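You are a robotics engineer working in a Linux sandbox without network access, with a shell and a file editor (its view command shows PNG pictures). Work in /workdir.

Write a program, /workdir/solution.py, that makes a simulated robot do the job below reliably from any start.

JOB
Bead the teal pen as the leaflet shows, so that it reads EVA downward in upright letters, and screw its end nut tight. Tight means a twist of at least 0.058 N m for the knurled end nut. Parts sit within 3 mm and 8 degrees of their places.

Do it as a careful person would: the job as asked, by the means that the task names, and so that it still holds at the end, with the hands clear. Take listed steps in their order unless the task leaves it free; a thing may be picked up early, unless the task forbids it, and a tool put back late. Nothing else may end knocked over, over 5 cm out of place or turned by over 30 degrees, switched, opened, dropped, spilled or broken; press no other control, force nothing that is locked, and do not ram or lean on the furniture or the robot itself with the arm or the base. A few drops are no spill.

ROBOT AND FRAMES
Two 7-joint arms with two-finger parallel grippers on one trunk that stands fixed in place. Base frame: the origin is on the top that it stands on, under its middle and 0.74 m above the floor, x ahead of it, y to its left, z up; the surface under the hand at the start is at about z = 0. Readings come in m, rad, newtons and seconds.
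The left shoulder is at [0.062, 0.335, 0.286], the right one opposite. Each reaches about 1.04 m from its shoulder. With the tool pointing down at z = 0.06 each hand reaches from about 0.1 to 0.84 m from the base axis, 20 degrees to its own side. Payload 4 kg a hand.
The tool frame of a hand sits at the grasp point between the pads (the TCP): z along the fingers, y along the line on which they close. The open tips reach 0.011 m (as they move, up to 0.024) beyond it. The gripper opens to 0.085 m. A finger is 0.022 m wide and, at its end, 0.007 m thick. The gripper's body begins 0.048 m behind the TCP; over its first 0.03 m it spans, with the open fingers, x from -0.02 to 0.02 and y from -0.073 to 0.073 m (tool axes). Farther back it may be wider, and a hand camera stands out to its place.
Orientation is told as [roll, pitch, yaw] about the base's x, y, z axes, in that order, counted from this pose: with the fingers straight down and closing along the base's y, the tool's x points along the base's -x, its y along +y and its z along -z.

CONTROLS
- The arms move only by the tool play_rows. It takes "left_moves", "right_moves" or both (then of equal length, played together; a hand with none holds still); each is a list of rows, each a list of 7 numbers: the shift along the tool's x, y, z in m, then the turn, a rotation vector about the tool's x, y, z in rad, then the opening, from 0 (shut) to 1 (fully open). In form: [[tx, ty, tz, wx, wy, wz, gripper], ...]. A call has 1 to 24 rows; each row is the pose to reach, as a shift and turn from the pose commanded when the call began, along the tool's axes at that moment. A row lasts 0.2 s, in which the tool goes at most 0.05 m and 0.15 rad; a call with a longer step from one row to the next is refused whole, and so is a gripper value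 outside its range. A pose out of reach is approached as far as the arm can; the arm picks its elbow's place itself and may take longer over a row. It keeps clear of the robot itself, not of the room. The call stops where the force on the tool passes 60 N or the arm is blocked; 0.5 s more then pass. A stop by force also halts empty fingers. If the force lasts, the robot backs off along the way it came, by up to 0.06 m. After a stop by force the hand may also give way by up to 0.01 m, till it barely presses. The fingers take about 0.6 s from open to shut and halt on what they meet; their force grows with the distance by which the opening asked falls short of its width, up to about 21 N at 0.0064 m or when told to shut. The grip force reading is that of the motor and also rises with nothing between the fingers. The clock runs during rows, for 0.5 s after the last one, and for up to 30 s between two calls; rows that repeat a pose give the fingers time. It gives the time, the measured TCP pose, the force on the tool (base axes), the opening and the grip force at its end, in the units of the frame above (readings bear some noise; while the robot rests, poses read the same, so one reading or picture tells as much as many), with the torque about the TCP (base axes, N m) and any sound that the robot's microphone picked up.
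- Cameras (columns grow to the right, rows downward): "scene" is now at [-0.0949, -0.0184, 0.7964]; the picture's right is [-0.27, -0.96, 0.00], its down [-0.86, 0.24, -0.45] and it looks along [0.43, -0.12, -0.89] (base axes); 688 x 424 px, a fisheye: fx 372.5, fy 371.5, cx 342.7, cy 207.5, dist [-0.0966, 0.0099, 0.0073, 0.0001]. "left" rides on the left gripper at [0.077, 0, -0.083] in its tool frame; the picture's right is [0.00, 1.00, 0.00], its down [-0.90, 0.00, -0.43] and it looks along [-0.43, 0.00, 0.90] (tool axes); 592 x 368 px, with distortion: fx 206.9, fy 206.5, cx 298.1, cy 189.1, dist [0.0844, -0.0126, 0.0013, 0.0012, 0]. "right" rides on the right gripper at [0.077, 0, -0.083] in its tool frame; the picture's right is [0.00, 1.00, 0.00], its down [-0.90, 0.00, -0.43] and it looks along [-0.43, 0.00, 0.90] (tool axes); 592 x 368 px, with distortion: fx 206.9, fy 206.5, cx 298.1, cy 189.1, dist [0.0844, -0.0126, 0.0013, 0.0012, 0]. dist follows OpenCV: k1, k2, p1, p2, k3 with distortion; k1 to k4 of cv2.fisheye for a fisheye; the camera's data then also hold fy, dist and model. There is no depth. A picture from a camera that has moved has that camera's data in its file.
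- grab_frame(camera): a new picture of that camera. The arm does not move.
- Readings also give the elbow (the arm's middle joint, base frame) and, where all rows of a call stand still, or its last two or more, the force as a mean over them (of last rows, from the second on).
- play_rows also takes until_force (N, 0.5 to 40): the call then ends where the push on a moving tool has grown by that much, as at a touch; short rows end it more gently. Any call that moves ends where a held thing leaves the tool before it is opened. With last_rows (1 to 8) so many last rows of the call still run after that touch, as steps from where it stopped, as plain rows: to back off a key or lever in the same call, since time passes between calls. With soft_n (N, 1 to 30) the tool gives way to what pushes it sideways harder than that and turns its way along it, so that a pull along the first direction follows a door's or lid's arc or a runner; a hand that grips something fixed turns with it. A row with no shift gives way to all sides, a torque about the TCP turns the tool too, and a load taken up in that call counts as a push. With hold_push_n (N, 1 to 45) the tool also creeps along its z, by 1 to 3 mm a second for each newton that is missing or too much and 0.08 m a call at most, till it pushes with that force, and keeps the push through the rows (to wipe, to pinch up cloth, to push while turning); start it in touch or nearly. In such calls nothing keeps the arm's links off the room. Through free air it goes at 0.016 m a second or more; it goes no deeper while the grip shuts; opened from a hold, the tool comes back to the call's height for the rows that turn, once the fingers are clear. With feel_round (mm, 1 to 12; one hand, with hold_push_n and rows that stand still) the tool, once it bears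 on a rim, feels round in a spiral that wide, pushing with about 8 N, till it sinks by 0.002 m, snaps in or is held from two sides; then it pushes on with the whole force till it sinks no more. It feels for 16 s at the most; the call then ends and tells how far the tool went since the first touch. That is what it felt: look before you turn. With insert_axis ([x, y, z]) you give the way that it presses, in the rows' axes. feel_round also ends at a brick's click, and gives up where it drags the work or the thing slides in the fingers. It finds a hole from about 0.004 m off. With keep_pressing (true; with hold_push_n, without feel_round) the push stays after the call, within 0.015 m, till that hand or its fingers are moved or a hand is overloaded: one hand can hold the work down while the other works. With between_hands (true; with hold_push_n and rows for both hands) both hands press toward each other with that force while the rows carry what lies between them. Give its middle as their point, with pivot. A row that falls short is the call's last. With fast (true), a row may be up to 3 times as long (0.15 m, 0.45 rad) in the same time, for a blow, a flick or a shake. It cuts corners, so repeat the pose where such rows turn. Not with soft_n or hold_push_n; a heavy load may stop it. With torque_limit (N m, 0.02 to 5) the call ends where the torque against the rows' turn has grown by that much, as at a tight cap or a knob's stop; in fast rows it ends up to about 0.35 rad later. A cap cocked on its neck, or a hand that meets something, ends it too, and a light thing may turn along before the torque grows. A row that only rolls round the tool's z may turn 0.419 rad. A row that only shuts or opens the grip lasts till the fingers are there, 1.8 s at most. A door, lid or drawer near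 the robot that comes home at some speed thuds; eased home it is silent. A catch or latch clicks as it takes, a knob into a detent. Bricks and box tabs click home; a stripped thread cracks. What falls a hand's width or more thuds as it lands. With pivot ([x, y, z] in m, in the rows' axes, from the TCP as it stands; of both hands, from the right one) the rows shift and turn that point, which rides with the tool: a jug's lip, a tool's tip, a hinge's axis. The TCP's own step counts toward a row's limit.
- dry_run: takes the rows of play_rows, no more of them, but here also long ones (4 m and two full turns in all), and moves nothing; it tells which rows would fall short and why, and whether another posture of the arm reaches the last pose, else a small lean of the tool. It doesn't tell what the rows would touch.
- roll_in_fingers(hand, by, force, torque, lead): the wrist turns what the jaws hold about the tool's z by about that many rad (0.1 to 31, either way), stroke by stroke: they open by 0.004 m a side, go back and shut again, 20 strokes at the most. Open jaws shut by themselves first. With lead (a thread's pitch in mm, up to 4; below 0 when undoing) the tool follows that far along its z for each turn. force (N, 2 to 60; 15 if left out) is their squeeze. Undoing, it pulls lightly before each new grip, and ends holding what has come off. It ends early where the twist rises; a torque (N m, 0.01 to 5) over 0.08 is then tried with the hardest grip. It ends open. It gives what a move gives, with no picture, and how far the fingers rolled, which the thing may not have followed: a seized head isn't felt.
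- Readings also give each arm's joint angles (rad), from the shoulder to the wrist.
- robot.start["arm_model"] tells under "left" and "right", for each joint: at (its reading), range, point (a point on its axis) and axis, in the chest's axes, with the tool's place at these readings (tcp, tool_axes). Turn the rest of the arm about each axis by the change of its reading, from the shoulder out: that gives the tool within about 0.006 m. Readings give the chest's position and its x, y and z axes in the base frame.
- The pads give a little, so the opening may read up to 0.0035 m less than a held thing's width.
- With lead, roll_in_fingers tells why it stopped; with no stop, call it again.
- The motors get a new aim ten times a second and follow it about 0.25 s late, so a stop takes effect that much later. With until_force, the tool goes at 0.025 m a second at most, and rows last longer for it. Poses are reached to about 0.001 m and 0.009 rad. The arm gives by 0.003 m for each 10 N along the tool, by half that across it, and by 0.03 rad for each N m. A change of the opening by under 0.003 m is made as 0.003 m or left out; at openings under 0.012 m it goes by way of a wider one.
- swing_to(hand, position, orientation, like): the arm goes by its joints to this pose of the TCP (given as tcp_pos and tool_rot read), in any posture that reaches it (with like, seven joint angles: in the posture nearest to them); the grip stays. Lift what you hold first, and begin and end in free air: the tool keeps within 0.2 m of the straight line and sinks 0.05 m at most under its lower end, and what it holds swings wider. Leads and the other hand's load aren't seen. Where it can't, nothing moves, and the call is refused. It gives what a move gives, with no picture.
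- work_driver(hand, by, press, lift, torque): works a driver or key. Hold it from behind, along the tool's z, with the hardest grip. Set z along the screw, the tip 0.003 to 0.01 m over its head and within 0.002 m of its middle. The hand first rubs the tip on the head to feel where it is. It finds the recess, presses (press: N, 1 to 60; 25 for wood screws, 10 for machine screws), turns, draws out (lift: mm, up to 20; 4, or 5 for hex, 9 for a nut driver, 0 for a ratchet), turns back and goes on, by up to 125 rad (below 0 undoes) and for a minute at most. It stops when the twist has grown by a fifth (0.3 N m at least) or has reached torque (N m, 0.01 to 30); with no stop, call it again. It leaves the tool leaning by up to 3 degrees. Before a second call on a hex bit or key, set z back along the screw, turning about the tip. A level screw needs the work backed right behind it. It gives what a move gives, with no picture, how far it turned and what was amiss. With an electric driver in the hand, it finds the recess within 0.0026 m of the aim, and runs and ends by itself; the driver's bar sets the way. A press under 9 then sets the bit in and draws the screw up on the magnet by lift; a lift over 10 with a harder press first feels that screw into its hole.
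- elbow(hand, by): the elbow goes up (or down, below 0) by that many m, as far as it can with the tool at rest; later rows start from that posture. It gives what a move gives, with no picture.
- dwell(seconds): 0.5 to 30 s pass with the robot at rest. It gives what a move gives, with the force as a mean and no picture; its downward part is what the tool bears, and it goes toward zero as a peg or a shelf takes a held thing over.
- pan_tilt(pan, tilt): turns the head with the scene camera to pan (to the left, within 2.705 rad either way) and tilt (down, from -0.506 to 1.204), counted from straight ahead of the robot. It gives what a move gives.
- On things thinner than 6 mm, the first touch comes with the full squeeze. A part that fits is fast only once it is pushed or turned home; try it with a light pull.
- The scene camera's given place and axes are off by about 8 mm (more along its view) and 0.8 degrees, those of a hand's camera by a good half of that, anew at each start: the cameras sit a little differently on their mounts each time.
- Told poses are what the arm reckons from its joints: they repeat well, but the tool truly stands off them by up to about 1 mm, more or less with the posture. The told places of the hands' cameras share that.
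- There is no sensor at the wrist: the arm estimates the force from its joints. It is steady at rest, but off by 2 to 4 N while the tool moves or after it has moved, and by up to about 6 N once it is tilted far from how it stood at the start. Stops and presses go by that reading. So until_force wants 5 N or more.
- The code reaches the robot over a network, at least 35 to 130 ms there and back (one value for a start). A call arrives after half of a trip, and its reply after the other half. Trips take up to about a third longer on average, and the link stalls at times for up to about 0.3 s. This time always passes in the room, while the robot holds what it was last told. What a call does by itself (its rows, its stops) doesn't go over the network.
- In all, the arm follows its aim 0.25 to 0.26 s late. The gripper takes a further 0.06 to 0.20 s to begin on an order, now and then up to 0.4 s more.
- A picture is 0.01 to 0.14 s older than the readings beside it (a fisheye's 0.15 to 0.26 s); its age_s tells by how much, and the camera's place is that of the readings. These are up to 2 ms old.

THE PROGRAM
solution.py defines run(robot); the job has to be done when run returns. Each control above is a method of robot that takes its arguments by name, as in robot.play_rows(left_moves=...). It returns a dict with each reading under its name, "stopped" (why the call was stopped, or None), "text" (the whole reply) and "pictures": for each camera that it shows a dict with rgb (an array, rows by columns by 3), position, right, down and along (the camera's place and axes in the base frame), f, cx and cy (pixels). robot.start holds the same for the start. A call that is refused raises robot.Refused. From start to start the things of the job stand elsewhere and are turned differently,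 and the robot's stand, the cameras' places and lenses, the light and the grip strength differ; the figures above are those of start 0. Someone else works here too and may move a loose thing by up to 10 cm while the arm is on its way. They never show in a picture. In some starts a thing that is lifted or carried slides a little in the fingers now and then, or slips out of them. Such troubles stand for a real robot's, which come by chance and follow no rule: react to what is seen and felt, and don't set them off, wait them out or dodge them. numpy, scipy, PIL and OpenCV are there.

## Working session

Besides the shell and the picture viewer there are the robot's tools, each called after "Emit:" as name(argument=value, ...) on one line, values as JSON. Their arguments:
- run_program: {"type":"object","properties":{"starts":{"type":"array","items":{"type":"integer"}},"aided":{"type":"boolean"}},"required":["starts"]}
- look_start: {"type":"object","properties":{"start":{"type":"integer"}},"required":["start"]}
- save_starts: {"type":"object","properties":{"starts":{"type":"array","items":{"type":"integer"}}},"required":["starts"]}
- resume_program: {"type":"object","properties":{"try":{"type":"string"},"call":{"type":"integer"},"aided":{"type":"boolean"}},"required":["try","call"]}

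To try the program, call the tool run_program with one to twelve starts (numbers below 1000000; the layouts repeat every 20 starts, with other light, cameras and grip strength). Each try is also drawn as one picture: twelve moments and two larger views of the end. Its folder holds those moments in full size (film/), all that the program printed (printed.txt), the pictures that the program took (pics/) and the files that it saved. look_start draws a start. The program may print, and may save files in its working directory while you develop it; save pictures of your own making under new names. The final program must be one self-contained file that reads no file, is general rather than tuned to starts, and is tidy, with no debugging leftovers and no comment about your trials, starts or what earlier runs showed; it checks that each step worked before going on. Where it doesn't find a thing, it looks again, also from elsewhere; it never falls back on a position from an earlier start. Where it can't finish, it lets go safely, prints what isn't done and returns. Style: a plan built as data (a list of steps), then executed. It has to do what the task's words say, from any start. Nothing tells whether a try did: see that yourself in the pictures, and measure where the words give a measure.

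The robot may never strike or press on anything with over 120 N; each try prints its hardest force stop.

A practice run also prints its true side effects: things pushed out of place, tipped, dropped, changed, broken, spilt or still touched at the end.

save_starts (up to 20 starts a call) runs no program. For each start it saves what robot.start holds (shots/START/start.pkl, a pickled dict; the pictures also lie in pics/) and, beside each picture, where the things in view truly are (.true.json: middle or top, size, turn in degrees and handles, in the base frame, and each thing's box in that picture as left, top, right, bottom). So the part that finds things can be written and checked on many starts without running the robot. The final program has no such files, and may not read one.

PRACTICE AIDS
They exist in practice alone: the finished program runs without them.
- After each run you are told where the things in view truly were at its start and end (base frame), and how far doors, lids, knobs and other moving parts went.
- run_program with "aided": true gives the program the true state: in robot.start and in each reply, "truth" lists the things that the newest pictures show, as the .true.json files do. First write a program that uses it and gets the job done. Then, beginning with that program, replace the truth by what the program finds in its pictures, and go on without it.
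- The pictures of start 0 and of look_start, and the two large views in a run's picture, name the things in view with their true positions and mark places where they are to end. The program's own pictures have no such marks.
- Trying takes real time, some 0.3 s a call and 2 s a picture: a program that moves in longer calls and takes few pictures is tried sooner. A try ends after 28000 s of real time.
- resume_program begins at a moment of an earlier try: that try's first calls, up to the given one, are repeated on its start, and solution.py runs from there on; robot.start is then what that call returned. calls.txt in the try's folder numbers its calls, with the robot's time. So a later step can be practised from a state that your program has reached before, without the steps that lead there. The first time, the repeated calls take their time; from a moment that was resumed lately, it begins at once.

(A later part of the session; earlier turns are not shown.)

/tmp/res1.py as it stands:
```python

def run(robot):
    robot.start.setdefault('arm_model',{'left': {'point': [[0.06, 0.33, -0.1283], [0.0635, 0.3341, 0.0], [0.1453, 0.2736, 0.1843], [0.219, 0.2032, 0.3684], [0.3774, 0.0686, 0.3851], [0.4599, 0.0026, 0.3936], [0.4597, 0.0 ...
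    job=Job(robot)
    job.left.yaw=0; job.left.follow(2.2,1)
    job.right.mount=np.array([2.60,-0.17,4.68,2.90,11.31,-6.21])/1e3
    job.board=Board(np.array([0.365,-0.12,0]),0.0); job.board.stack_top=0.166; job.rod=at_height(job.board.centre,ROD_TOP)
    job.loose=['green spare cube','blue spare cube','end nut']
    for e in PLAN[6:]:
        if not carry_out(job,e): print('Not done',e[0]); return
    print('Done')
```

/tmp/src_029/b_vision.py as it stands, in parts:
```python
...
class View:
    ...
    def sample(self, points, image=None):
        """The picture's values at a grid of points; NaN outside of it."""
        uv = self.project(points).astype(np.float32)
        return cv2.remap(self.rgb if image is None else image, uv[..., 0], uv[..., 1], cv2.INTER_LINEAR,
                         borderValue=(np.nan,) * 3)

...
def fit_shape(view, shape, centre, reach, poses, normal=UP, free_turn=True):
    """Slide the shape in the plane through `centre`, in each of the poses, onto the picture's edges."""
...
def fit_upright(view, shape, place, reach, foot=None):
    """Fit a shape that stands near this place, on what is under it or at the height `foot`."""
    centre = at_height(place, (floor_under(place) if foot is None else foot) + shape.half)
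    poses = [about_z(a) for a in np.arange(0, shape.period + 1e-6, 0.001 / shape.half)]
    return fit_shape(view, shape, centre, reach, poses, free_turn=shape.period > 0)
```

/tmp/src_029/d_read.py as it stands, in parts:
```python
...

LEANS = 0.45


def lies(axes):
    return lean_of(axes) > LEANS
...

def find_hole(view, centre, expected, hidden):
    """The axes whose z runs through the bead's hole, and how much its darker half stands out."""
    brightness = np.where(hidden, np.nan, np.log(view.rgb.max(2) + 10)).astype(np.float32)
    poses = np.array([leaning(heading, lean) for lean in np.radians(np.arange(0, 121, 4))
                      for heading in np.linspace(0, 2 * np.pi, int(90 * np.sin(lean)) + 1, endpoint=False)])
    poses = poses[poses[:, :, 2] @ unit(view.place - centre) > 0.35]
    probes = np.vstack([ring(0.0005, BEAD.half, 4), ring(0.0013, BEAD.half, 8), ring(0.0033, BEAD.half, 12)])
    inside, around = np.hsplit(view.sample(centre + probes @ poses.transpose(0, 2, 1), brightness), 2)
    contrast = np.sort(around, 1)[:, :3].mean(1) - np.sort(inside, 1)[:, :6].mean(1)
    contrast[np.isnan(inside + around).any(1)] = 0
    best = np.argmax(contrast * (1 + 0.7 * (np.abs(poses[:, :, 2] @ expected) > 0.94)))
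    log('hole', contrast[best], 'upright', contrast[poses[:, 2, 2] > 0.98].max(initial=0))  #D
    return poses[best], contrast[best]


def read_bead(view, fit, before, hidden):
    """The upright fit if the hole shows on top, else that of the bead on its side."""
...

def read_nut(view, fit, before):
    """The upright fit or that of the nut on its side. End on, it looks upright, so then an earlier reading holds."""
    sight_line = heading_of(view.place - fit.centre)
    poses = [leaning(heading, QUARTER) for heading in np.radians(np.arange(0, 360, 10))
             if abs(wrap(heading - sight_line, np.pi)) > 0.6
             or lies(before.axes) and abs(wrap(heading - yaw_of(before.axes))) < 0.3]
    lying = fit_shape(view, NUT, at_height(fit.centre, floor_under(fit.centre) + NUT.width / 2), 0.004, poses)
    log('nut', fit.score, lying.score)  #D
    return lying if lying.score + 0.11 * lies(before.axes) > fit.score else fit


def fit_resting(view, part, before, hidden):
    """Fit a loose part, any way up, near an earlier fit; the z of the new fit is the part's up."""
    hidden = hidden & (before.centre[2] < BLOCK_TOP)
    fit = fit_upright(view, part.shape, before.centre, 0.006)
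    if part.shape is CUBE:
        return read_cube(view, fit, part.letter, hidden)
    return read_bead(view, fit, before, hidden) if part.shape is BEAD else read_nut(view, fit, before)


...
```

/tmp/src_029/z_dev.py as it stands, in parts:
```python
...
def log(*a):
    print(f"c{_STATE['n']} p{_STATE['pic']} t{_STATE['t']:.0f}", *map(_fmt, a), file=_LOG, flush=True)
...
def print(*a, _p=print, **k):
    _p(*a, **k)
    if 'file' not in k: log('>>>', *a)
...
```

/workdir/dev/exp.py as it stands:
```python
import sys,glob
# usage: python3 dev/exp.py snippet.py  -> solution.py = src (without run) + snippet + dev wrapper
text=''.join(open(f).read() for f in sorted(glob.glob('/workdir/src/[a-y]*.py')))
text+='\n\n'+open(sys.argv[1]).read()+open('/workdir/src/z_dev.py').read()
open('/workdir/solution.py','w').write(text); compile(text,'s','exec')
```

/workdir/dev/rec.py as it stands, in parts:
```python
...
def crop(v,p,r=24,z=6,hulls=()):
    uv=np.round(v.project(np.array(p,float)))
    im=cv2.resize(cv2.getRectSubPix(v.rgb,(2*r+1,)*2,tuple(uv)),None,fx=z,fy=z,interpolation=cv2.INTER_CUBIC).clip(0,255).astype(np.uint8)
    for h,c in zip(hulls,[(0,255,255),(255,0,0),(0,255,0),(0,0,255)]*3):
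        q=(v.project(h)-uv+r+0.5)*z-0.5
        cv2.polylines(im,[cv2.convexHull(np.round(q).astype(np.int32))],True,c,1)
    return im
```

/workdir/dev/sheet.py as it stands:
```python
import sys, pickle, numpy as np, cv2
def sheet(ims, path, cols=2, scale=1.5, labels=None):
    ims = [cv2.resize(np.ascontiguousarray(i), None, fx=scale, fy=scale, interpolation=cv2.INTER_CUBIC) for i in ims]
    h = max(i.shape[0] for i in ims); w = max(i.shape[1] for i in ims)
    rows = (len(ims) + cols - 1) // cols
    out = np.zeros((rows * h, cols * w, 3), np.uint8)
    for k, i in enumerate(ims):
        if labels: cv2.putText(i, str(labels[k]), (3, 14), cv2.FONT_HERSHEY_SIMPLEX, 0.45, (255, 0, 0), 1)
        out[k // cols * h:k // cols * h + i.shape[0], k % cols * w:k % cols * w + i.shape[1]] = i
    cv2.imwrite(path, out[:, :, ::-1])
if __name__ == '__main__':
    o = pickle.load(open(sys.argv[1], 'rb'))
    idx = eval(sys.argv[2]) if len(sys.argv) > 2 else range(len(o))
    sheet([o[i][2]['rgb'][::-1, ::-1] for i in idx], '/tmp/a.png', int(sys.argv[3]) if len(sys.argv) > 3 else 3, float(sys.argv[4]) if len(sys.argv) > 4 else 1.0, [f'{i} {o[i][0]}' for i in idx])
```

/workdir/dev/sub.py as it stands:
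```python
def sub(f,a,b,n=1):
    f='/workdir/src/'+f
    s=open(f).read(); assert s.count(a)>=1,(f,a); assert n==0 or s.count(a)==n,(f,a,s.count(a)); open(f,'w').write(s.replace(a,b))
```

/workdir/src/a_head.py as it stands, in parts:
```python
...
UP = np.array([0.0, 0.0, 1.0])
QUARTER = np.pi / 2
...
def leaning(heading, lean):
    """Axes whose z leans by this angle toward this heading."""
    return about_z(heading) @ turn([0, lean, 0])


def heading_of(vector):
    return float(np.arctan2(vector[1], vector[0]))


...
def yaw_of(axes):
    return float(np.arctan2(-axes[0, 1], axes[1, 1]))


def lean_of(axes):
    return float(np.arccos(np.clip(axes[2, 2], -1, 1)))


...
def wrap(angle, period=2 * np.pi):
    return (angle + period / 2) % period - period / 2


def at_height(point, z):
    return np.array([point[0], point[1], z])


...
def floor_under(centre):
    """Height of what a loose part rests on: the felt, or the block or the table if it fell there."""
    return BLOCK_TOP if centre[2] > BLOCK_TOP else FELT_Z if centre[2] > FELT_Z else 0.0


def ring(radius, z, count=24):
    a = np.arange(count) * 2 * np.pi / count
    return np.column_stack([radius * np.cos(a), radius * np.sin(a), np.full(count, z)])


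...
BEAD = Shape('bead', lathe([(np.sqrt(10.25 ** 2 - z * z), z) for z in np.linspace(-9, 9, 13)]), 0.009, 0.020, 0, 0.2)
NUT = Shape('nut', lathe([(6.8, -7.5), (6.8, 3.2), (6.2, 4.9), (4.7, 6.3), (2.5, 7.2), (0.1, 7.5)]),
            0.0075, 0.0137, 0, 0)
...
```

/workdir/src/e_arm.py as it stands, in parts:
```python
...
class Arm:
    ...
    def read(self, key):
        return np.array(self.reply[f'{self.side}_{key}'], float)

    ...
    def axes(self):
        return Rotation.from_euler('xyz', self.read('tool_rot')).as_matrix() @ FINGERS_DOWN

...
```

```bash
cd /workdir; cat src/d_find.py src/e_arm.py src/f_grasp.py src/z_dev.py
```

```text
# ------------------------------------------------------------ finding things

class Board:
    """The felt board, with the block that holds the pen in its middle."""

    def __init__(self, centre, yaw):
        self.stack_top = COLLAR_TOP
        self.place(centre, yaw)

    def place(self, centre, yaw):
        self.centre, self.yaw, self.axes = at_height(centre, 0), yaw, about_z(yaw)

    def to_base(self, local):
        return self.centre + np.asarray(local, float) @ self.axes.T

    def to_local(self, points):
        return (points - self.centre) @ self.axes

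    def nearest_on_felt(self, point, margin):
        return self.to_base([*np.clip(self.to_local(point)[:2], margin - FELT_HALF, FELT_HALF - margin), FELT_Z])

    def solids(self, margin):
        """The block, the pen with what is on it, and the rod."""
        def column(radius, low, high):
            return self.to_base(np.vstack([ring(radius + margin, z, 12) for z in np.linspace(low, high + margin, 8)]))

        block = np.sign(BLOCK.points) * (BLOCK_HALF + margin) + (FELT_Z + BLOCK.half) * UP
        stack = COLLAR_RADIUS if self.stack_top <= COLLAR_TOP else STACK_RADIUS
        return [self.to_base(block), column(COLLAR_RADIUS, FELT_Z, COLLAR_TOP),
                column(stack, COLLAR_TOP, self.stack_top), column(ROD_RADIUS, COLLAR_TOP, ROD_TOP)]


def find_block(view):
    """Fit the block where a patch of its size is redder than its surroundings; None if there is none."""
    x, y = np.meshgrid(np.arange(0.1, 0.56, 0.002), np.arange(-0.45, 0.45, 0.002), indexing='ij')
    rgb = view.sample(np.dstack([x, y, np.full_like(x, BLOCK_TOP)])) + 10
    red = np.log(rgb[..., 0] / rgb[..., 1])
    beside = cv2.blur(np.nan_to_num(red, nan=1), (15, 15))
    around = np.sort([np.roll(beside, step, axis) for axis in (0, 1) for step in (-30, 30)], 0)[2]
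    contrast = cv2.blur(np.nan_to_num(red, nan=-1), (25, 21)) - around
    contrast[:30] = contrast[-30:] = 0
    best = np.unravel_index(contrast.argmax(), contrast.shape)
    fit = fit_upright(view, BLOCK, (x[best], y[best]), 0.025, FELT_Z)
    return fit if contrast[best] > 0.12 and fit.score > 1.45 else None


def hidden_pixels(view, board):
    """Pixels that show the robot's own fingers, the block or the pen."""
    fingers = [view.tool_place + solid * [1.15, 1, 1] @ view.tool_axes.T
               for solid in hand_solids(view.opening)[:5]]
    own = cv2.dilate(view.covered(fingers).astype(np.uint8), np.ones((7, 7), np.uint8)) > 0
    return own | view.covered(board.solids(0.002))


def colour_of(view, board, shape, fit, hidden):
    """Redness, yellowness and brightness of a fitted part against the felt near it, and their weight."""
    body = shape.points @ fit.axes.T
    inside = view.covered([fit.centre + 0.9 * body]) & ~(hidden & (fit.centre[2] < BLOCK_TOP))
    near = fit.centre if floor_under(fit.centre) else board.nearest_on_felt(fit.centre, 0.035)
    around = view.covered([near + 3 * body]) & ~view.covered([fit.centre + 1.5 * body]) & ~hidden
    if inside.sum() < 10 or around.sum() < 10:
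        return np.zeros(3), 0.0
    felt = np.median(view.rgb[around], 0) + 8
    pixels = view.rgb[inside]
    ratio = np.log((pixels + 8) / felt)
    light = ratio.mean(1)
    weight = (np.clip((252 - pixels.max(1)) / 12, 0, 1) * (light > np.percentile(light, 20))) + 0.01
    tint = np.average(ratio[:, :2] - ratio[:, 1:], 0, weight)
    return np.r_[tint, np.percentile(light, 70)], float(weight.mean())


def blobs(view, board, hidden):
    """Places on the felt where something stands out by colour or brightness, strongest first."""
    x, y = np.meshgrid(*(np.arange(-half, half, 0.001) for half in FELT_HALF + 0.01), indexing='ij')
    grid = board.to_base(np.dstack([x, y, np.full_like(x, FELT_Z + CUBE.half)]))
    behind = board.to_local(view.place + (grid - view.place) * (view.place[2] - FELT_Z - 0.002)
                            / (view.place[2] - grid[..., 2:]))
    rgb = view.sample(grid, np.where(hidden[..., None], np.nan, view.rgb).astype(np.float32))
    seen = np.isfinite(rgb).all(2) & (np.abs(behind[..., :2]) < FELT_HALF - 0.003).all(2)
    if seen.sum() < 1000:
        return []
    nearest = distance_transform_edt(~cv2.erode(seen.astype(np.uint8), np.ones((9, 9))).astype(bool),
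                                     return_distances=False, return_indices=True)
    rgb = np.nan_to_num(rgb)
    felt = cv2.medianBlur(cv2.blur(rgb[tuple(nearest)], (3, 3)).astype(np.uint8), 51).astype(np.float32)
    ratio = np.log((cv2.GaussianBlur(rgb, (0, 0), 1) + 8) / (felt + 8))
    colour = np.hypot(ratio[..., 0] - ratio[..., 1], ratio[..., 1] - ratio[..., 2]) / 0.25
    bright = ratio.mean(2) / np.clip(0.8 * np.log(263 / (felt.mean(2) + 8)), 0.1, 0.45)
    seen = cv2.erode(seen.astype(np.uint8), np.ones((3, 3))) > 0
    strength = cv2.GaussianBlur(np.minimum(np.maximum(colour, bright), 1.3) * seen, (0, 0), 4)
    peaks = (strength >= cv2.dilate(strength, np.ones((17, 17)))) & (strength > 0.4)
    return list(grid[peaks][np.argsort(-strength[peaks])][:12])


def colour_misfit(part, colour, weight):
    """Squared distance of a colour from the part's; glare (a low weight) may have paled it."""
    tint = part.colour[:2]
    share = np.clip(colour[:2] @ tint / (tint @ tint), 0.3 + 0.5 * weight, 1.2)
    return (min(np.sum((colour[:2] - share * tint) ** 2) / 0.05 ** 2, 25)
            + min((colour[2] - part.colour[2]) ** 2 / 0.17 ** 2, 6))


Sighting = namedtuple('Sighting', 'view place fits costs weight')


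def sight(view, board, place, hidden):
    """Fit every kind of part at this place and rate how well each one matches."""
    fits = {shape.name: fit_upright(view, shape, place, 0.007) for shape in (CUBE, BEAD, NUT)}
    colours = {shape.name: colour_of(view, board, shape, fits[shape.name], hidden) for shape in (CUBE, BEAD, NUT)}
    kind = max(fits, key=lambda k: fits[k].score)
    if fits[kind].score < 1.4 or not colours[kind][1]:
        return None
    costs = {name: colour_misfit(part, *colours[part.shape.name])
             + min((fits[kind].score - fits[part.shape.name].score) / 0.05, 6) for name, part in PARTS.items()}
    return Sighting(view, fits[kind].centre, fits, costs, colours[kind][1])


def identify(views, board, names, known):
    """Match the things that lie on the felt with these names.

    Gives the sightings of each name that was found, and the places of all that was seen.
    """
    groups = []
    for view in views:
        hidden = hidden_pixels(view, board)
        places = blobs(view, board, hidden | view.covered([board.to_base(BLOCK.points + BLOCK_TOP * UP)]))
        for seen in filter(None, (sight(view, board, place, hidden) for place in places)):
            group = next((g for g in groups if apart(g[0].place, seen.place) < 0.009), None)
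            if group is None:
                groups.append([seen])
            elif group[-1].view is not view:
                group.append(seen)
    costs = np.full((len(names), len(groups) + len(names)), 12.0)
    for i, name in enumerate(names):
        for j, group in enumerate(groups):
            stayed = name in known and apart(known[name].centre, group[0].place) < 0.006
            costs[i, j] = (np.average([s.costs[name] for s in group], weights=[s.weight for s in group])
                           - 0.5 * (len(group) - 1) - 5 * stayed)
    found = {names[i]: groups[j] for i, j in zip(*linear_sum_assignment(costs)) if j < len(groups)}
    return found, [group[0].place for group in groups]


def strays(view, board, part):
    """Places on the table round the board that have about the part's tint, best first."""
    x, y = np.meshgrid(np.arange(0.04, 0.56, 0.002), np.arange(-0.6, 0.6, 0.002), indexing='ij')
    grid = np.dstack([x, y, np.full_like(x, part.shape.half)])
    rgb = view.sample(grid) + 8
    on_board = (np.abs(board.to_local(grid)[..., :2]) < FELT_HALF).all(2)
    ratio = np.log(rgb / np.nanmedian(rgb[on_board], 0))
    misfit = np.linalg.norm(ratio[..., :2] - ratio[..., 1:] - part.colour[:2], axis=2)
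    misfit = cv2.blur(np.where(on_board | np.isnan(misfit), 1, misfit), (6, 6))
    lows = (misfit <= cv2.erode(misfit, np.ones((15, 15)))) & (misfit < 0.1 + 0.5 * np.linalg.norm(part.colour[:2]))
    return grid[lows][np.argsort(misfit[lows])][:5]


def find_astray(views, board, part):
    """The fit of a part that has fallen onto the block or rolled off the board, if two of the views agree on it."""
    shape, seen = part.shape, []
    for view in views:
        hidden = hidden_pixels(view, board)
        places = [*board.to_base(ring(0.022, BLOCK_TOP + 0.01, 14)), *strays(view, board, part)]
        for fit in (fit_upright(view, shape, place, 0.007) for place in places):
            colour, weight = colour_of(view, board, shape, fit, hidden)
            if fit.score > 1.7 and weight and colour_misfit(part, colour, weight) < 14:
                seen.append((view, fit))
    agreed = [fit for view, fit in seen
              if any(other is not view and apart(fit.centre, same.centre) < 0.004 for other, same in seen)]
    log('astray', len(seen), [(round(float(f.score), 2), np.round(f.centre, 3).tolist()) for f in agreed][:4])  #D
    return max(agreed, key=lambda fit: fit.score, default=None)


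def find_rod(views, board, guess, length):
    """The tip of the rod and the score of its fit, from the top `length` of it in several views."""
    guess, foot = at_height(guess, ROD_TOP), board.centre + (FELT_Z + BLOCK.half) * UP
    steps = np.arange(-0.0044, 0.0045, 0.0002)
    tips = guess + np.stack(np.meshgrid(steps, steps, [0.0]), -1).reshape(-1, 3)
    shares = np.linspace(0.001, length, 12) / (ROD_TOP - foot[2])
    axes = tips[:, None] + shares[:, None] * (foot - tips)[:, None]
    scores = np.zeros(len(tips))
    for view in views:
        edges = Edges(view, view.project(guess - length / 2 * UP), 45, brightness=1.0)
        side = unit(np.cross(guess - view.place, UP))
        along = unit(view.project(guess - 0.001 * UP) - view.project(guess))
        normals = np.tile([along[1], -along[0]], (len(shares), 1))
        for sign in (1, -1):
            scores += edges.strength(view.project(axes + sign * ROD_RADIUS * side), normals) / (2 * len(views))
    return tips[scores.argmax()], scores.max()


# ---------------------------------------------------------------------- arms

FINGERS_DOWN = np.diag([-1.0, 1.0, -1.0])
CARRY_Z, CLOSE, FAR = 0.225, 0.035, 0.08
UPPER_ARM, FOREARM = 0.421, 0.314
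NEAREST, FOLDED, FARTHEST = 0.26, 0.32, 0.71


def hand_axes(yaw, tilt=0.0):
    """Tool axes; a positive tilt, about the closing line, raises the camera."""
    return about_z(yaw) @ turn([0, tilt, 0]) @ FINGERS_DOWN


def backed(place, yaw, tilt, length=CLOSE):
    """The point this far back from a place, along the fingers."""
    return place - length * hand_axes(yaw, tilt)[:, 2]


def between(start, end, step, turn_step):
    """Evenly spaced poses (x, y, z, yaw, tilt) after the first one, up to the second."""
    change = np.subtract(end, start)
    count = np.ceil(max(np.linalg.norm(change[:3]) / step, np.linalg.norm(change[3:]) / turn_step, 1))
    return np.linspace(start, end, int(count) + 1)[1:]


class Arm:
    """One arm. Rows count from the commanded pose, so that is tracked as `aim` and `aim_axes`."""

    def __init__(self, robot, side):
        self.robot, self.side = robot, side
        self.reply = robot.start
        self.opening = FULL_OPENING
        self.mount = np.zeros(6)
        self.shoulder = np.add(robot.start['chest position'], robot.start['arm_model'][side]['point'][1])
        self.yaw = 0.0
        self.follow(0.0, 1.0)

    def read(self, key):
        return np.array(self.reply[f'{self.side}_{key}'], float)

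    @property
    def place(self):
        return self.read('tcp_pos')

    @property
    def axes(self):
        return Rotation.from_euler('xyz', self.read('tool_rot')).as_matrix() @ FINGERS_DOWN

    @property
    def width(self):
        return float(self.read('grip_width'))

    def follow(self, turned, share):
        """Draw the tracked aim toward the readings by this share; `turned` tells yaw's whole turns."""
        if share == 1:
            self.aim, self.aim_axes = self.place, self.axes
        else:
            self.aim = self.aim + share * (self.place - self.aim)
            self.aim_axes = self.aim_axes @ turn(share * turn_vector(self.aim_axes.T @ self.axes))
        x, y, z = self.aim_axes.T
        self.yaw += turned + wrap(np.arctan2(-y[0], y[1]) - self.yaw - turned)
        self.tilt = np.arctan2(x[2], -z[2])

    def moves(self, rows):
        return {f'{self.side}_moves': [[*map(float, row), min(self.opening / FULL_OPENING, 1.0)] for row in rows]}

    def play(self, rows, turned=0.0, share=0.25, **guards):
        """Play rows of shift and turn at the present opening; gives why they were stopped, if so."""
        self.reply = self.robot.play_rows(**self.moves(rows), **guards)
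        self.aim = self.aim + self.aim_axes @ rows[-1][:3]
        self.aim_axes = self.aim_axes @ turn(rows[-1][3:])
        stopped = self.reply['stopped'] and self.reply['stopped'].split(';')[0].split(': ')[-1]
        yielded = stopped or guards.keys() & {'hold_push_n', 'soft_n'}
        self.follow(turned / 2, 1 if yielded or np.linalg.norm(self.aim - self.place) > 0.004 else share)
        return stopped

    def rows(self, poses):
        """Rows through these poses; a turn that passes half a circle keeps its sense."""
        turns = [np.zeros(3)]
        for pose in poses:
            short = turn_vector(self.aim_axes.T @ hand_axes(*pose[3:]))
            turns.append(short if np.linalg.norm(short - turns[-1]) < np.pi else short - 2 * np.pi * unit(short))
        return np.hstack([(poses[:, :3] - self.aim) @ self.aim_axes, turns[1:]])

    def travel(self, place, yaw=None, tilt=None, step=0.04, **options):
        """Go straight to a pose; gives why the arm was stopped on the way, if so."""
        yaw, tilt = self.yaw if yaw is None else yaw, self.tilt if tilt is None else tilt
        for _ in range(4):
            poses = between([*self.aim, self.yaw, self.tilt], [*place, yaw, tilt], step, 0.135)
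            part = np.array_split(poses, np.ceil(len(poses) / 22))[0]
            stopped = self.play(self.rows(part), part[-1][3] - self.yaw, **options)
            if stopped or len(part) == len(poses):
                break
        off = np.linalg.norm(turn_vector(self.axes.T @ hand_axes(yaw, tilt)))
        if not stopped and (np.linalg.norm(self.place - place) > 0.008 or off > 0.08):
            raise Setback(f'the {self.side} arm fell short of a pose')
        return stopped

    def move(self, *pose, **options):
        """Travel through free air."""
        stopped = self.travel(*pose, **options)
        if stopped:
            raise Setback(f'the {self.side} arm was stopped: {stopped}')

    def touch(self, place, step=0.004):
        """Go slowly toward a place; True if something was met on the way."""
        return bool(self.travel(place, step=step, share=0, until_force=7))

    def swing(self, place, yaw, tilt, posture):
        """Go to a pose by the joints, in the posture nearest to the given one."""
        orientation = Rotation.from_matrix(hand_axes(yaw, tilt) @ FINGERS_DOWN).as_euler('xyz')
        self.reply = self.robot.swing_to(hand=self.side, position=list(map(float, place)),
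                                         orientation=orientation.tolist(), like=posture)
        self.yaw = yaw
        self.follow(0.0, 1)
        if np.linalg.norm(self.place - place) > 0.01:
            raise Setback(f'the {self.side} arm did not get into its posture')

    def wrist(self, place, yaw, tilt):
        """From the shoulder to the wrist."""
        return backed(place, yaw, tilt, WRIST) - self.shoulder

    def above(self, place, yaw, tilt, z=CARRY_Z):
        """The point at height z over a place, shifted to where the arm is neither folded nor too short."""
        wrist = self.wrist(at_height(place, z), yaw, tilt)
        out = np.hypot(*wrist[:2])
        shift = np.clip(out, FOLDED, np.sqrt(FARTHEST ** 2 - wrist[2] ** 2)) - out
        return at_height(place, z) + shift * unit(at_height(wrist, 0))

    def way_down(self, place, yaw, tilt):
        """The poses on the way to a place: over the pen with the fingers down, then leaning, close by and there."""
        leans = [0.0, tilt] if tilt else [0.0]
        return np.array([[*self.above(backed(place, yaw, tilt, FAR), yaw, lean), yaw, lean] for lean in leans]
                        + [[*point, yaw, tilt] for point in (backed(place, yaw, tilt), place)])

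    def in_range(self, place, yaw, tilt):
        return all(NEAREST < np.linalg.norm(self.wrist(point, yaw, tilt)) < FARTHEST
                   for point in (place, backed(place, yaw, tilt)))

    def strain(self, place, yaw, tilt):
        """How far the wrist is from a comfortable bend, with the elbow up."""
        wrist = self.wrist(place, yaw, tilt)
        length, out = np.linalg.norm(wrist), unit(wrist)
        cos = (length ** 2 + FOREARM ** 2 - UPPER_ARM ** 2) / (2 * length * FOREARM)
        forearm = cos * out - np.sqrt(1 - cos ** 2) * unit(UP - out[2] * out)
        return max(abs(np.arccos(forearm @ hand_axes(yaw, tilt)[:, 2]) - 1.25) - 0.5, 0)

    def reaches(self, way):
        """Whether the robot finds this whole way within its reach."""
        corners = [[*self.aim, self.yaw, self.tilt], *way]
        rows = self.rows(np.vstack([between(a, b, 0.12, 0.6) for a, b in zip(corners, corners[1:])]))
        text = self.robot.dry_run(**self.moves(rows))['text']
        if not text.startswith('every'): log('dry', way[-1], text[22:150])  #D
        return text.startswith('every row is in reach')

    def rise(self, z=CARRY_Z, step=0.04):
        """Back out, go up to this height and point the fingers down."""
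        close, far = (backed(self.aim, self.yaw, self.tilt, np.clip(z - self.aim[2], 0, way)) for way in (CLOSE, FAR))
        if self.aim[2] < z - 0.002:
            top = self.above(far, self.yaw, self.tilt, z)
            if apart(top, self.aim) > 0.002:
                self.move(close, step=step)
            self.move(top, step=step)
        if abs(self.tilt) > 0.05:
            self.move(self.above(far, self.yaw, 0.0, self.aim[2]), self.yaw, 0.0, step=step)

    def grip(self, opening, **options):
        self.opening = opening
        return self.play([np.zeros(6)] * 4, share=0, **options)

    def look(self):
        picture = self.robot.grab_frame(camera=self.side)['pictures'][self.side]
        return View(picture, self.width, self.mount)


# ------------------------------------------------------------ choosing grasps

YAW_RANGE = (-4.85, 0.1)
TIP_CLEARANCE = 0.0025
LOW_TILT, HIGH_TILT, STANDING_YAW = np.radians([-32, 43, -50])
TILTS = (0, 0.2, -0.2, 0.4, -0.4, 0.6, LOW_TILT, HIGH_TILT)

# `shift` sets the pads off along the tool's x; a `square` grasp is fit for threading;
# `pitch` is the tilt that is added before the part is put down again.
Grasp = namedtuple('Grasp', 'yaw tilt shift opening square pitch')

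# `offset` and `axis` are the part's middle and its up in the tool frame.
Held = namedtuple('Held', 'name offset axis grasp')
Option = namedtuple('Option', 'cost place grasp')


def grasp_place(centre, grasp):
    """The TCP that puts the pads round this point with their tips just clear of the floor."""
    axes = hand_axes(grasp.yaw, grasp.tilt)
    middle = centre + grasp.shift * axes[:, 0]
    tip_z = floor_under(centre) + TIP_CLEARANCE + 0.009 * abs(np.sin(grasp.tilt))
    return middle + ((middle[2] - tip_z) / np.cos(grasp.tilt) - TIP) * axes[:, 2]


class Room:
    """What the hand has to keep clear of above a floor: pen, other parts, the other shoulder, trunk and leaflet."""

    def __init__(self, board, others, shoulder, floor):
        self.board, self.others = board, others
        wall = np.vstack([np.linspace(a * BLOCK_HALF, b * BLOCK_HALF, 14) for a, b in
                          [((1, 1, 0), (1, -1, 0)), ((1, -1, 0), (-1, -1, 0)),
                           ((-1, -1, 0), (-1, 1, 0)), ((-1, 1, 0), (1, 1, 0))]])
        balls = [(*board.to_base(p + z * UP), 0) for p in wall for z in FELT_Z + BLOCK.half * np.array([0.4, 1.2, 2])]
        for z in np.arange(ROD_TOP, 0.05, -0.004):
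            radius = COLLAR_RADIUS if z < COLLAR_TOP else STACK_RADIUS if z < board.stack_top else ROD_RADIUS
            balls.append((*at_height(board.centre, z), radius + (0.001 if z < COLLAR_TOP - 0.02 else 0.003)))
        balls += [(*at_height(place, FELT_Z + CUBE.half), 0.011) for place in others]
        balls += [(*shoulder + z * UP, 0.09) for z in np.arange(-0.2, 0.21, 0.05)]
        self.balls = np.array([ball for ball in balls if ball[2] > floor + 0.001])
        self.hands = {}

    def clearance(self, place, grasp):
        if grasp.opening not in self.hands:
            solids = hand_solids(grasp.opening)
            self.hands[grasp.opening] = np.vstack(solids), [ConvexHull(s).equations for s in solids]
        corners, pieces = self.hands[grasp.opening]
        axes = hand_axes(grasp.yaw, grasp.tilt)
        balls = (self.balls[:, :3] - place) @ axes
        gaps = [((balls @ faces[:, :3].T + faces[:, 3]).max(1) - self.balls[:, 3]).min() for faces in pieces]
        corners = place + corners @ axes.T
        x, y, z = self.board.to_local(corners).T
        edge = np.maximum(abs(x) - BOARD_HALF[0], abs(y) - BOARD_HALF[1])[z < FELT_Z].min(initial=1)
        leaflet = 0.9 * (FELT_HALF[0] + 0.012 + 0.48 * z - x).min()
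        trunk = np.hypot(*corners[:, :2].T).min() - 0.08
        # The elbow swings out beyond a leaning wrist, and nothing is known of the room beside the board.
        wrist = self.board.to_local(place - WRIST * axes[:, 2])
        side = wrist[1] + FELT_HALF[1] + 0.01 - 0.16 * abs(np.sin(grasp.tilt))
        return min(*gaps, edge, leaflet, trunk, side)

    def hides(self, centre, place, grasp):
        """Whether the pen or its block stands between a part and the camera of a hand that is about to take it."""
        camera = place + hand_axes(grasp.yaw, grasp.tilt) @ CAMERA_PLACE
        sight_lines = np.linspace(centre, [camera, backed(camera, grasp.yaw, grasp.tilt)], 30)
        x, y, z = np.abs(self.board.to_local(sight_lines)).T
        block = (x < BLOCK_HALF[0]) & (y < BLOCK_HALF[1]) & (z < BLOCK_TOP)
        return bool(np.any(block | (np.hypot(x, y) < 0.014) & (z < self.board.stack_top)))


def awkwardness(arm, room, place, grasp, margin=0.008):
    """The cost of a pose for its want of room and its strain on the arm; infinite if it cannot be taken."""
    if not (YAW_RANGE[0] < grasp.yaw < YAW_RANGE[1] and arm.in_range(place, grasp.yaw, grasp.tilt)):
        return np.inf
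    gap = room.clearance(place, grasp)
    return 23 * max(1 - gap / margin, 0) ** 2 + 5 * arm.strain(place, grasp.yaw, grasp.tilt) if gap > 0.0015 else np.inf


def standing_grasps(shape, axes):
    """Grasps after which a pitch of the hand turns a fallen part so far that it settles upright, or half way."""
    heading, lean = yaw_of(axes), lean_of(axes)
    if lean > 3 * QUARTER / 2:
        ends = [(heading + k * QUARTER, QUARTER) for k in range(4)]
    elif shape is BEAD:
        ends = [(heading, lean), (heading + np.pi, np.pi - lean)]
    else:
        ends = [(heading, lean)]
    # A lying nut is so low that only the pads' lower corners get round it.
    shift = -0.004 if shape is NUT else 0.0
    return [Grasp(wrap(toward - np.pi - np.mean(YAW_RANGE)) + np.mean(YAW_RANGE), LOW_TILT, shift,
                  round(shape.width + 0.018, 3), False, min(pitch, HIGH_TILT - LOW_TILT))
            for toward, pitch in ends if pitch < QUARTER + 0.15]


def rate_grasps(arm, room, shape, fit, tried=()):
    """The ways to take a part, best first: square from above if there is room, else leaning or askew.

    Yaws that were `tried` in vain count against a grasp.
    """
    upright = not lies(fit.axes)
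    period = QUARTER if shape is CUBE else np.pi if shape is NUT and not upright else 0
    standing = [] if upright else standing_grasps(shape, fit.axes)
    rated = [(abs(grasp.yaw - STANDING_YAW) - 12, grasp) for grasp in standing]
    first = yaw_of(fit.axes) % np.radians(15) if period else 0.0
    for yaw in np.arange(first - 2 * np.pi, YAW_RANGE[1], np.radians(15)):
        askew = abs(wrap(yaw - yaw_of(fit.axes), period)) if period else 0.0
        width = shape.width + 0.005 * np.sin(2 * askew)
        for tilt, shift, slack in product(TILTS, (0, 0.005, -0.005), (0.018, 0.009)):
            square = upright and askew < 0.01 and not tilt and not shift
            cost = ((slack < 0.01) + 0.4 * abs(yaw + 0.5) + 6 * (not square)
                    + 4 * abs(tilt) + 160 * abs(shift) + 6 * askew)
            rated.append((cost, Grasp(yaw, tilt, shift, round(width + slack, 3), square, 0.0)))
    options = []
    for cost, grasp in rated:
        place = grasp_place(fit.centre, grasp)
        cost += 16 * room.hides(fit.centre, place, grasp) + 4 * sum(abs(grasp.yaw - yaw) < 0.4 for yaw in tried)
        options.append((cost + awkwardness(arm, room, place, grasp), place, grasp))
    return ranked(options)


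def rate_releases(arm, room, held):
    """The ways to put a held part on a free spot, best first; a fallen one is laid ready to be stood up."""
    board, shape, tilt = room.board, PARTS[held.name].shape, held.grasp.tilt + held.grasp.pitch
    rated = []
    for x, y in product(np.arange(-0.06, 0.061, 0.03), np.arange(-0.24, 0.241, 0.03)):
        spot = board.to_base([x, y, 0])
        free = min([apart(spot, other) for other in room.others], default=1)
        if apart(spot, board.centre) < 0.11 or free < 0.035 or not 0.32 < apart(spot, arm.shoulder) < 0.58:
            continue
        for yaw in np.arange(YAW_RANGE[0] + 0.14, YAW_RANGE[1], np.radians(15)):
            grasp, axes = held.grasp._replace(yaw=yaw, tilt=tilt), hand_axes(yaw, tilt)
            axis = axes @ held.axis
            spot[2] = FELT_Z + shape.half * abs(axis[2]) + shape.width / 2 * np.hypot(*axis[:2])
            place = spot - axes @ held.offset
            place[2] = max(place[2], FELT_Z + 0.0015 + TIP * np.cos(tilt) + 0.011 * abs(np.sin(tilt)))
            cost = (awkwardness(arm, room, place, grasp, 0.016) + 3 * apart(place, arm.aim) + 60 * max(0.07 - free, 0)
                    + 0.1 * abs(yaw - arm.yaw) + 2 * bool(grasp.pitch) * abs(yaw - STANDING_YAW))
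            if axis[2] < 0.7 and not grasp.pitch:
                cost += min(awkwardness(arm, room, grasp_place(spot, then), then, 0.024)
                            + 3 * abs(then.yaw - STANDING_YAW) for then in standing_grasps(shape, settled(axis)))
            rated.append((cost, place, grasp))
    return ranked(rated)


def ranked(options):
    return sorted((Option(*option) for option in options if option[0] < np.inf), key=lambda option: option.cost)


# ---- development wrapper
import pickle, traceback, time
_LOG = open('log.txt', 'w'); _REC = []; _STATE = {'n': 0, 't': 0, 'pic': -1}
def _fmt(a):
    if isinstance(a, (float, np.floating)): return f'{a:.4g}'
    if isinstance(a, (np.ndarray, list)) and len(a) and isinstance(a[0], (float, np.floating)): return '[' + ' '.join(f'{x:.4g}' if abs(x) < 1 and abs(a[0]) < 1 and max(map(abs, a)) < 0.7 else f'{x:.2f}' for x in np.round(a, 4)) + ']'
    return str(a)
def log(*a):
    print(f"c{_STATE['n']} p{_STATE['pic']} t{_STATE['t']:.0f}", *map(_fmt, a), file=_LOG, flush=True)
class _Robot:
    def __init__(s, robot): s._r = robot; s.start = robot.start; s.Refused = robot.Refused
    def __getattr__(s, k):
        f = getattr(s._r, k)
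        def call(**kw):
            _STATE['n'] += 1
            if _STATE['n'] > 1500: raise RuntimeError('budget')
            r = f(**kw)
            _STATE['t'] = r.get('time', _STATE['t'])
            if k == 'grab_frame': _STATE['pic'] += 1
            _REC.append((k, kw, r))
            if k not in ('grab_frame', 'dry_run'):
                extra = [x for x in r['text'].split('\n') if not x.startswith(('left_', 'right_', 'chest', 'head', 'time', 'left joints', 'right joints', 'stopped: the push'))]
                extra = [x[:110] for x in extra if 'changed by as much' not in x]
                if extra: log('   !', extra)
            return r
        return call
_run = run
def print(*a, _p=print, **k):
    _p(*a, **k)
    if 'file' not in k: log('>>>', *a)
def run(robot):
    t0 = time.time()
    try: _run(_Robot(robot))
    except Exception: print(traceback.format_exc()[-600:])
    finally:
        log('real', time.time() - t0)
        pickle.dump((robot.start, _REC), open('rec.pkl', 'wb'))
```

```bash
cd /tmp; ls -t *.py | head -8; for f in $(ls -t *.py | head -3); do echo "== $f"; cat $f; done; cat /workdir/dev/rec.py
```

```text
a20.py
a19.py
a18.py
a17.py
a16.py
a15.py
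res1.py
a14.py
== a20.py
__name__='x'
exec(open('/tmp/a18.py').read())
res=np.load('/tmp/nutres.npy'); best=res[:,[1,2,3,6]].max(1)
print('inverted truth'); print(res[res[:,0]>150])
for k in (0,90):
    m=abs(res[:,0]-k)<30
    i=np.argsort(-res[:,5]*m)[:8]; print('truth',k,'top inverted contrast'); print(res[i])
m=res[:,0]<30; i=np.argsort(-res[:,8]*m)[:10]; print('upright, top open contrast'); print(res[i])
m=abs(res[:,0]-90)<30; i=np.argsort(-res[:,8]*m)[:64]
sheet([crop(data[j][2],data[j][3]['centre'],24,2) for j in i],'/tmp/s.png',11,1,[f'{res[j,8]:.2f} {res[j,6]-best[j]:.2f}' for j in i])
== a19.py
__name__='x'
exec(open('/tmp/a18.py').read())
from collections import Counter
print(Counter(d[0] for d in data if d[3]['tilt']>150))
res=[]
for r,p,v,t,a in data:
    c=np.array(t['centre']); fit=fit_upright(v,NUT,c,0.006)
    sl=heading_of(v.place-fit.centre); low=at_height(fit.centre,floor_under(fit.centre)+NUT.width/2)
    inv=fit_shape(v,NUT,fit.centre,0.004,[leaning(0,np.pi)],free_turn=False)
    op=fit_shape(v,NUT,low,0.004,[leaning(sl+np.pi+h,QUARTER) for h in np.radians(np.arange(-50,51,10))])
    ly=fit_shape(v,NUT,low,0.004,[leaning(h,QUARTER) for h in np.radians(np.arange(0,360,10))])
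    row=[t['tilt'],fit.score,ly.score]
    for f in (inv,op): row+=[f.score,-f.axes[:,2]@unit(v.place-f.centre),hole_in_end(v,f.centre,f.axes*[1,-1,-1])]
    res.append(row)
res=np.array(res); np.save('/tmp/nutres.npy',res)
== a18.py
exec(open('/workdir/dev/rec.py').read())
data=[]
for r,p,d,t,a in pickle.load(open('/tmp/nuts.pkl','rb')):
    v=View.__new__(View); v.__dict__.update(d); v.rgb=v.rgb.astype(np.float32); data.append((r,p,v,t,a))
def hole_in_end(view,centre,axes):
    """axes z toward the end"""
    brightness=np.log(view.rgb.max(2)+10).astype(np.float32)
    probes=np.vstack([ring(0.0005,NUT.half,4),ring(0.0012,NUT.half,8),ring(0.0033,NUT.half,12)])
    shifts=np.array([(x,y,0) for x,y in product(np.arange(-0.0025,0.0026,0.0005),repeat=2)])
    inside,around=np.hsplit(view.sample(centre+(shifts[:,None]+probes)@axes.T,brightness),2)
    return np.nanmax(np.sort(around,1)[:,:3].mean(1)-np.sort(inside,1)[:,:6].mean(1))
if __name__=='__main__':
  res=[]
  for r,p,v,t,a in data:
    c=np.array(t['centre']); 
    if abs(t['tilt']-90)<30:
        f=fit_shape(v,NUT,at_height(c,floor_under(c)+NUT.width/2),0.005,[leaning(h,QUARTER) for h in a[0]+np.radians([-10,0,10,170,180,190])]) if a[1]>1 else None
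        if f is None: continue
        ax=f.axes
    else: f=fit_upright(v,NUT,c,0.005); ax=f.axes
    facing=ax[:,2]@unit(v.place-f.centre); end=ax if facing>0 else ax*[1,-1,-1]
    res.append((r,p,t['tilt'],abs(facing),hole_in_end(v,f.centre,end),v,f))
  for k in (0,180):
    x=np.array([q[4] for q in res if abs(q[2]-k)<30]); print(k,len(x),np.percentile(x,[0,50,90,99,100]))
  ly=sorted([q for q in res if abs(q[2]-90)<30 and q[3]>0.3],key=lambda q:-q[4])
  up=sorted([q for q in res if abs(q[2])<30],key=lambda q:-q[4])[:8]
  print(len(ly))
  show=ly[:48]+up
  sheet([crop(q[5],q[6].centre,22,3) for q in show],'/tmp/s.png',8,1,[f'{q[4]:.2f} f{q[3]:.1f} t{q[2]}' for q in show])
import sys,pickle,glob,time; sys.path.insert(0,'/workdir/dev')
for f in sorted(glob.glob('/workdir/src/[a-g]*.py')): exec(open(f).read())
from sheet import sheet
np.set_printoptions(suppress=True,linewidth=200,precision=2)
def log(*a): pass
def load(run):
    """pictures as (View, last reading, truth dict, call no)"""
    start,rec=pickle.load(open(f'/workdir/runs/{run}/rec.pkl','rb'))
    import re
    m=re.findall(r'mount \[([^\]]*)\]',open(f'/workdir/runs/{run}/log.txt').read())
    mount=np.array(list(map(float,m[-1].split())))/1e3 if m else np.zeros(6)
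    last=start; out=[]
    for i,(k,kw,r) in enumerate(rec):
        if k=='grab_frame':
            c=kw['camera']; T={t['name'].split()[0]:t for t in r.get('truth') or []}
            out.append((View(r['pictures'][c],last[c+'_grip_width'],mount if c=='right' else np.zeros(6)),last,T,i+1))
        elif 'time' in r: last=r
    return out,rec
def crop(v,p,r=24,z=6,hulls=()):
    uv=np.round(v.project(np.array(p,float)))
    im=cv2.resize(cv2.getRectSubPix(v.rgb,(2*r+1,)*2,tuple(uv)),None,fx=z,fy=z,interpolation=cv2.INTER_CUBIC).clip(0,255).astype(np.uint8)
    for h,c in zip(hulls,[(0,255,255),(255,0,0),(0,255,0),(0,0,255)]*3):
        q=(v.project(h)-uv+r+0.5)*z-0.5
        cv2.polylines(im,[cv2.convexHull(np.round(q).astype(np.int32))],True,c,1)
    return im
```

```bash
cd /workdir; cat > /tmp/e1.py <<'EOF'
exec(open('/workdir/dev/sub.py').read())
sub('d_read.py', '''LEANS = 0.45

''', '''LEANS = 0.45
HOLE_PROBES = np.vstack([ring(0.0005, 0, 4), ring(0.0013, 0, 8), ring(0.0033, 0, 12)])

''')
sub('d_read.py', '''def find_hole(view, centre, expected, hidden):
    """The axes whose z runs through the bead's hole, and how much its darker half stands out."""
    brightness = np.where(hidden, np.nan, np.log(view.rgb.max(2) + 10)).astype(np.float32)
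''', '''def hole_contrast(view, probes, hidden):
    """How much the darker half of a hole stands out from its rim, for each placing of the probes."""
    brightness = np.where(hidden, np.nan, np.log(view.rgb.max(2) + 10)).astype(np.float32)
    inside, around = np.hsplit(view.sample(probes, brightness), 2)
    contrast = np.sort(around, 1)[:, :3].mean(1) - np.sort(inside, 1)[:, :6].mean(1)
    return np.where(np.isnan(inside + around).any(1), 0, contrast)


def find_hole(view, centre, expected, hidden):
    """The axes whose z runs through the bead's hole, and the hole's contrast."""
''')
sub('d_read.py', '''    probes = np.vstack([ring(0.0005, BEAD.half, 4), ring(0.0013, BEAD.half, 8), ring(0.0033, BEAD.half, 12)])
    inside, around = np.hsplit(view.sample(centre + probes @ poses.transpose(0, 2, 1), brightness), 2)
    contrast = np.sort(around, 1)[:, :3].mean(1) - np.sort(inside, 1)[:, :6].mean(1)
    contrast[np.isnan(inside + around).any(1)] = 0
''', '''    contrast = hole_contrast(view, centre + (HOLE_PROBES + BEAD.half * UP) @ poses.transpose(0, 2, 1), hidden)
''')
old = open('src/d_read.py').read()
old = old[old.index('def read_nut'):old.index('def fit_resting')]
sub('d_read.py', old, '''def nut_hole(view, fit, hidden):
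    """The contrast of the nut's hole near where this fit has it."""
    steps = np.arange(-0.0025, 0.0026, 0.0005)
    places = np.array(list(product(steps, steps, [-NUT.half])))
    return hole_contrast(view, fit.centre + (places[:, None] + HOLE_PROBES) @ fit.axes.T, hidden).max()


def read_nut(view, fit, before, hidden):
    """The fit of the nut upright, on its head or on its side. Dome on, it looks upright: an earlier reading holds."""
    sight_line = heading_of(view.place - fit.centre)
    low = at_height(fit.centre, floor_under(fit.centre) + NUT.width / 2)
    headings = np.radians(np.arange(0, 360, 10))
    on_head = fit_shape(view, NUT, fit.centre, 0.004, [leaning(0, np.pi)], free_turn=False)
    hole_on = fit_shape(view, NUT, low, 0.004, [leaning(h, QUARTER) for h in headings if np.cos(h - sight_line) < -0.6])
    log('nut holes', nut_hole(view, on_head, hidden), nut_hole(view, hole_on, hidden))  #D
    if nut_hole(view, on_head, hidden) > (0.2 if before.axes[2, 2] < -0.5 else 0.4):
        return on_head
    if nut_hole(view, hole_on, hidden) > 0.25:
        return hole_on
    lay = abs(before.axes[2, 2]) < 0.5
    poses = [leaning(h, QUARTER) for h in headings
             if abs(wrap(h - sight_line, np.pi)) > 0.6 or lay and abs(wrap(h - yaw_of(before.axes))) < 0.3]
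    lying = fit_shape(view, NUT, low, 0.004, poses)
    log('nut', fit.score, lying.score)  #D
    return lying if lying.score + 0.11 * lay > fit.score else fit


''')
sub('d_read.py', "    return read_bead(view, fit, before, hidden) if part.shape is BEAD else read_nut(view, fit, before)\n",
 "    return (read_bead if part.shape is BEAD else read_nut)(view, fit, before, hidden)\n")
sub('f_grasp.py', "        ends = [(heading + k * QUARTER, QUARTER) for k in range(4)]\n", "        ends = [(heading + turned, QUARTER) for turned in np.arange(0, 6, shape.period or QUARTER / 3)]\n")
EOF
python3 /tmp/e1.py; cat > /tmp/a21.py <<'EOF'
__name__='x'
exec(open('/tmp/a18.py').read())
from collections import Counter
C=Counter(); bad=[]
for r,p,v,t,a in data:
    c=np.array(t['centre']); fit=fit_upright(v,NUT,c,0.006)
    hidden=np.zeros(v.rgb.shape[:2],bool)
    f=read_nut(v,fit,fit,hidden)
    k=(round(t['tilt']/90)*90, round(np.degrees(lean_of(f.axes))/90)*90); C[k]+=1
    if k[0]!=k[1]: bad.append((r,p,v,t,f))
print(C)
sheet([crop(q[2],q[4].centre,24,2) for q in bad[:66]],'/tmp/s.png',11,1,[f'{q[3]["tilt"]}>{np.degrees(lean_of(q[4].axes)):.0f}' for q in bad[:66]])
EOF
time python3 /tmp/a21.py
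```

```text
Counter({(0, 0): 294, (90, 0): 117, (90, 90): 97, (180, 180): 15, (0, 90): 2, (180, 0): 2, (90, 180): 1})
real	1m1.605s
user	0m59.604s
sys	0m2.102s
```

View /tmp/s.png

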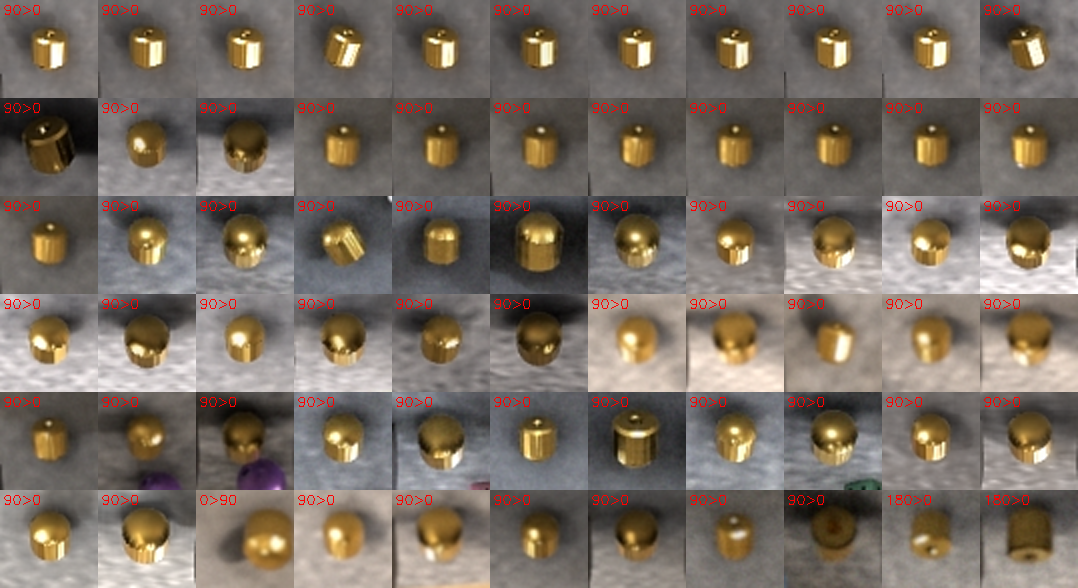

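```bash
cd /workdir; python3 dev/exp.py /tmp/res1.py
```

```text
(no output)
```

Emit:
resume_program(try="029_start118", call=258, aided=true)

```text
start 118: the program ran to its end; ended at 801 s after 194 calls; force stops 0; side effects: none; picture: runs/031_start118/film.png
truly, at the start (base frame, m): yellow letter cube middle [0.359, -0.229, 0.02], turned 160.0 degrees; pink letter cube middle [0.374, 0.064, 0.02], turned 121.0 degrees; white letter cube middle [0.397, -0.237, 0.02], turned 71.0 degrees; purple focal bead middle [0.232, -0.251, 0.021], turned -74.0 degrees; knurled end nut middle [0.255, -0.072, 0.02], turned 160.0 degrees; leaflet middle [0.627, -0.082, 0.133], turned -90.0 degrees; teal pen middle [0.365, -0.12, 0.094], turned -90.0 degrees; green letter cube middle [0.405, 0.01, 0.02], turned -82.0 degrees; blue letter cube middle [0.415, -0.33, 0.02], turned -104.0 degrees; grey project board middle [0.365, -0.12, 0.027], turned -90.0 degrees
truly, at the end (base frame, m): yellow letter cube middle [0.365, -0.121, 0.108], turned -87.0 degrees; pink letter cube middle [0.365, -0.122, 0.124], turned 179.0 degrees; white letter cube middle [0.365, -0.122, 0.14], turned 88.0 degrees; purple focal bead middle [0.365, -0.122, 0.157], turned -104.0 degrees; knurled end nut middle [0.364, -0.122, 0.173], turned -21.0 degrees; teal pen middle [0.365, -0.121, 0.094], turned -76.0 degrees; grey project board middle [0.365, -0.12, 0.027], turned -90.0 degrees; green letter cube middle [0.405, 0.01, 0.02], turned -82.0 degrees; leaflet middle [0.627, -0.082, 0.133], turned -90.0 degrees; blue letter cube middle [0.415, -0.33, 0.02], turned -104.0 degrees
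start the end nut: the right arm was stopped: the held thing left the tool
start the end nut: the fingers missed the end nut
Done
```

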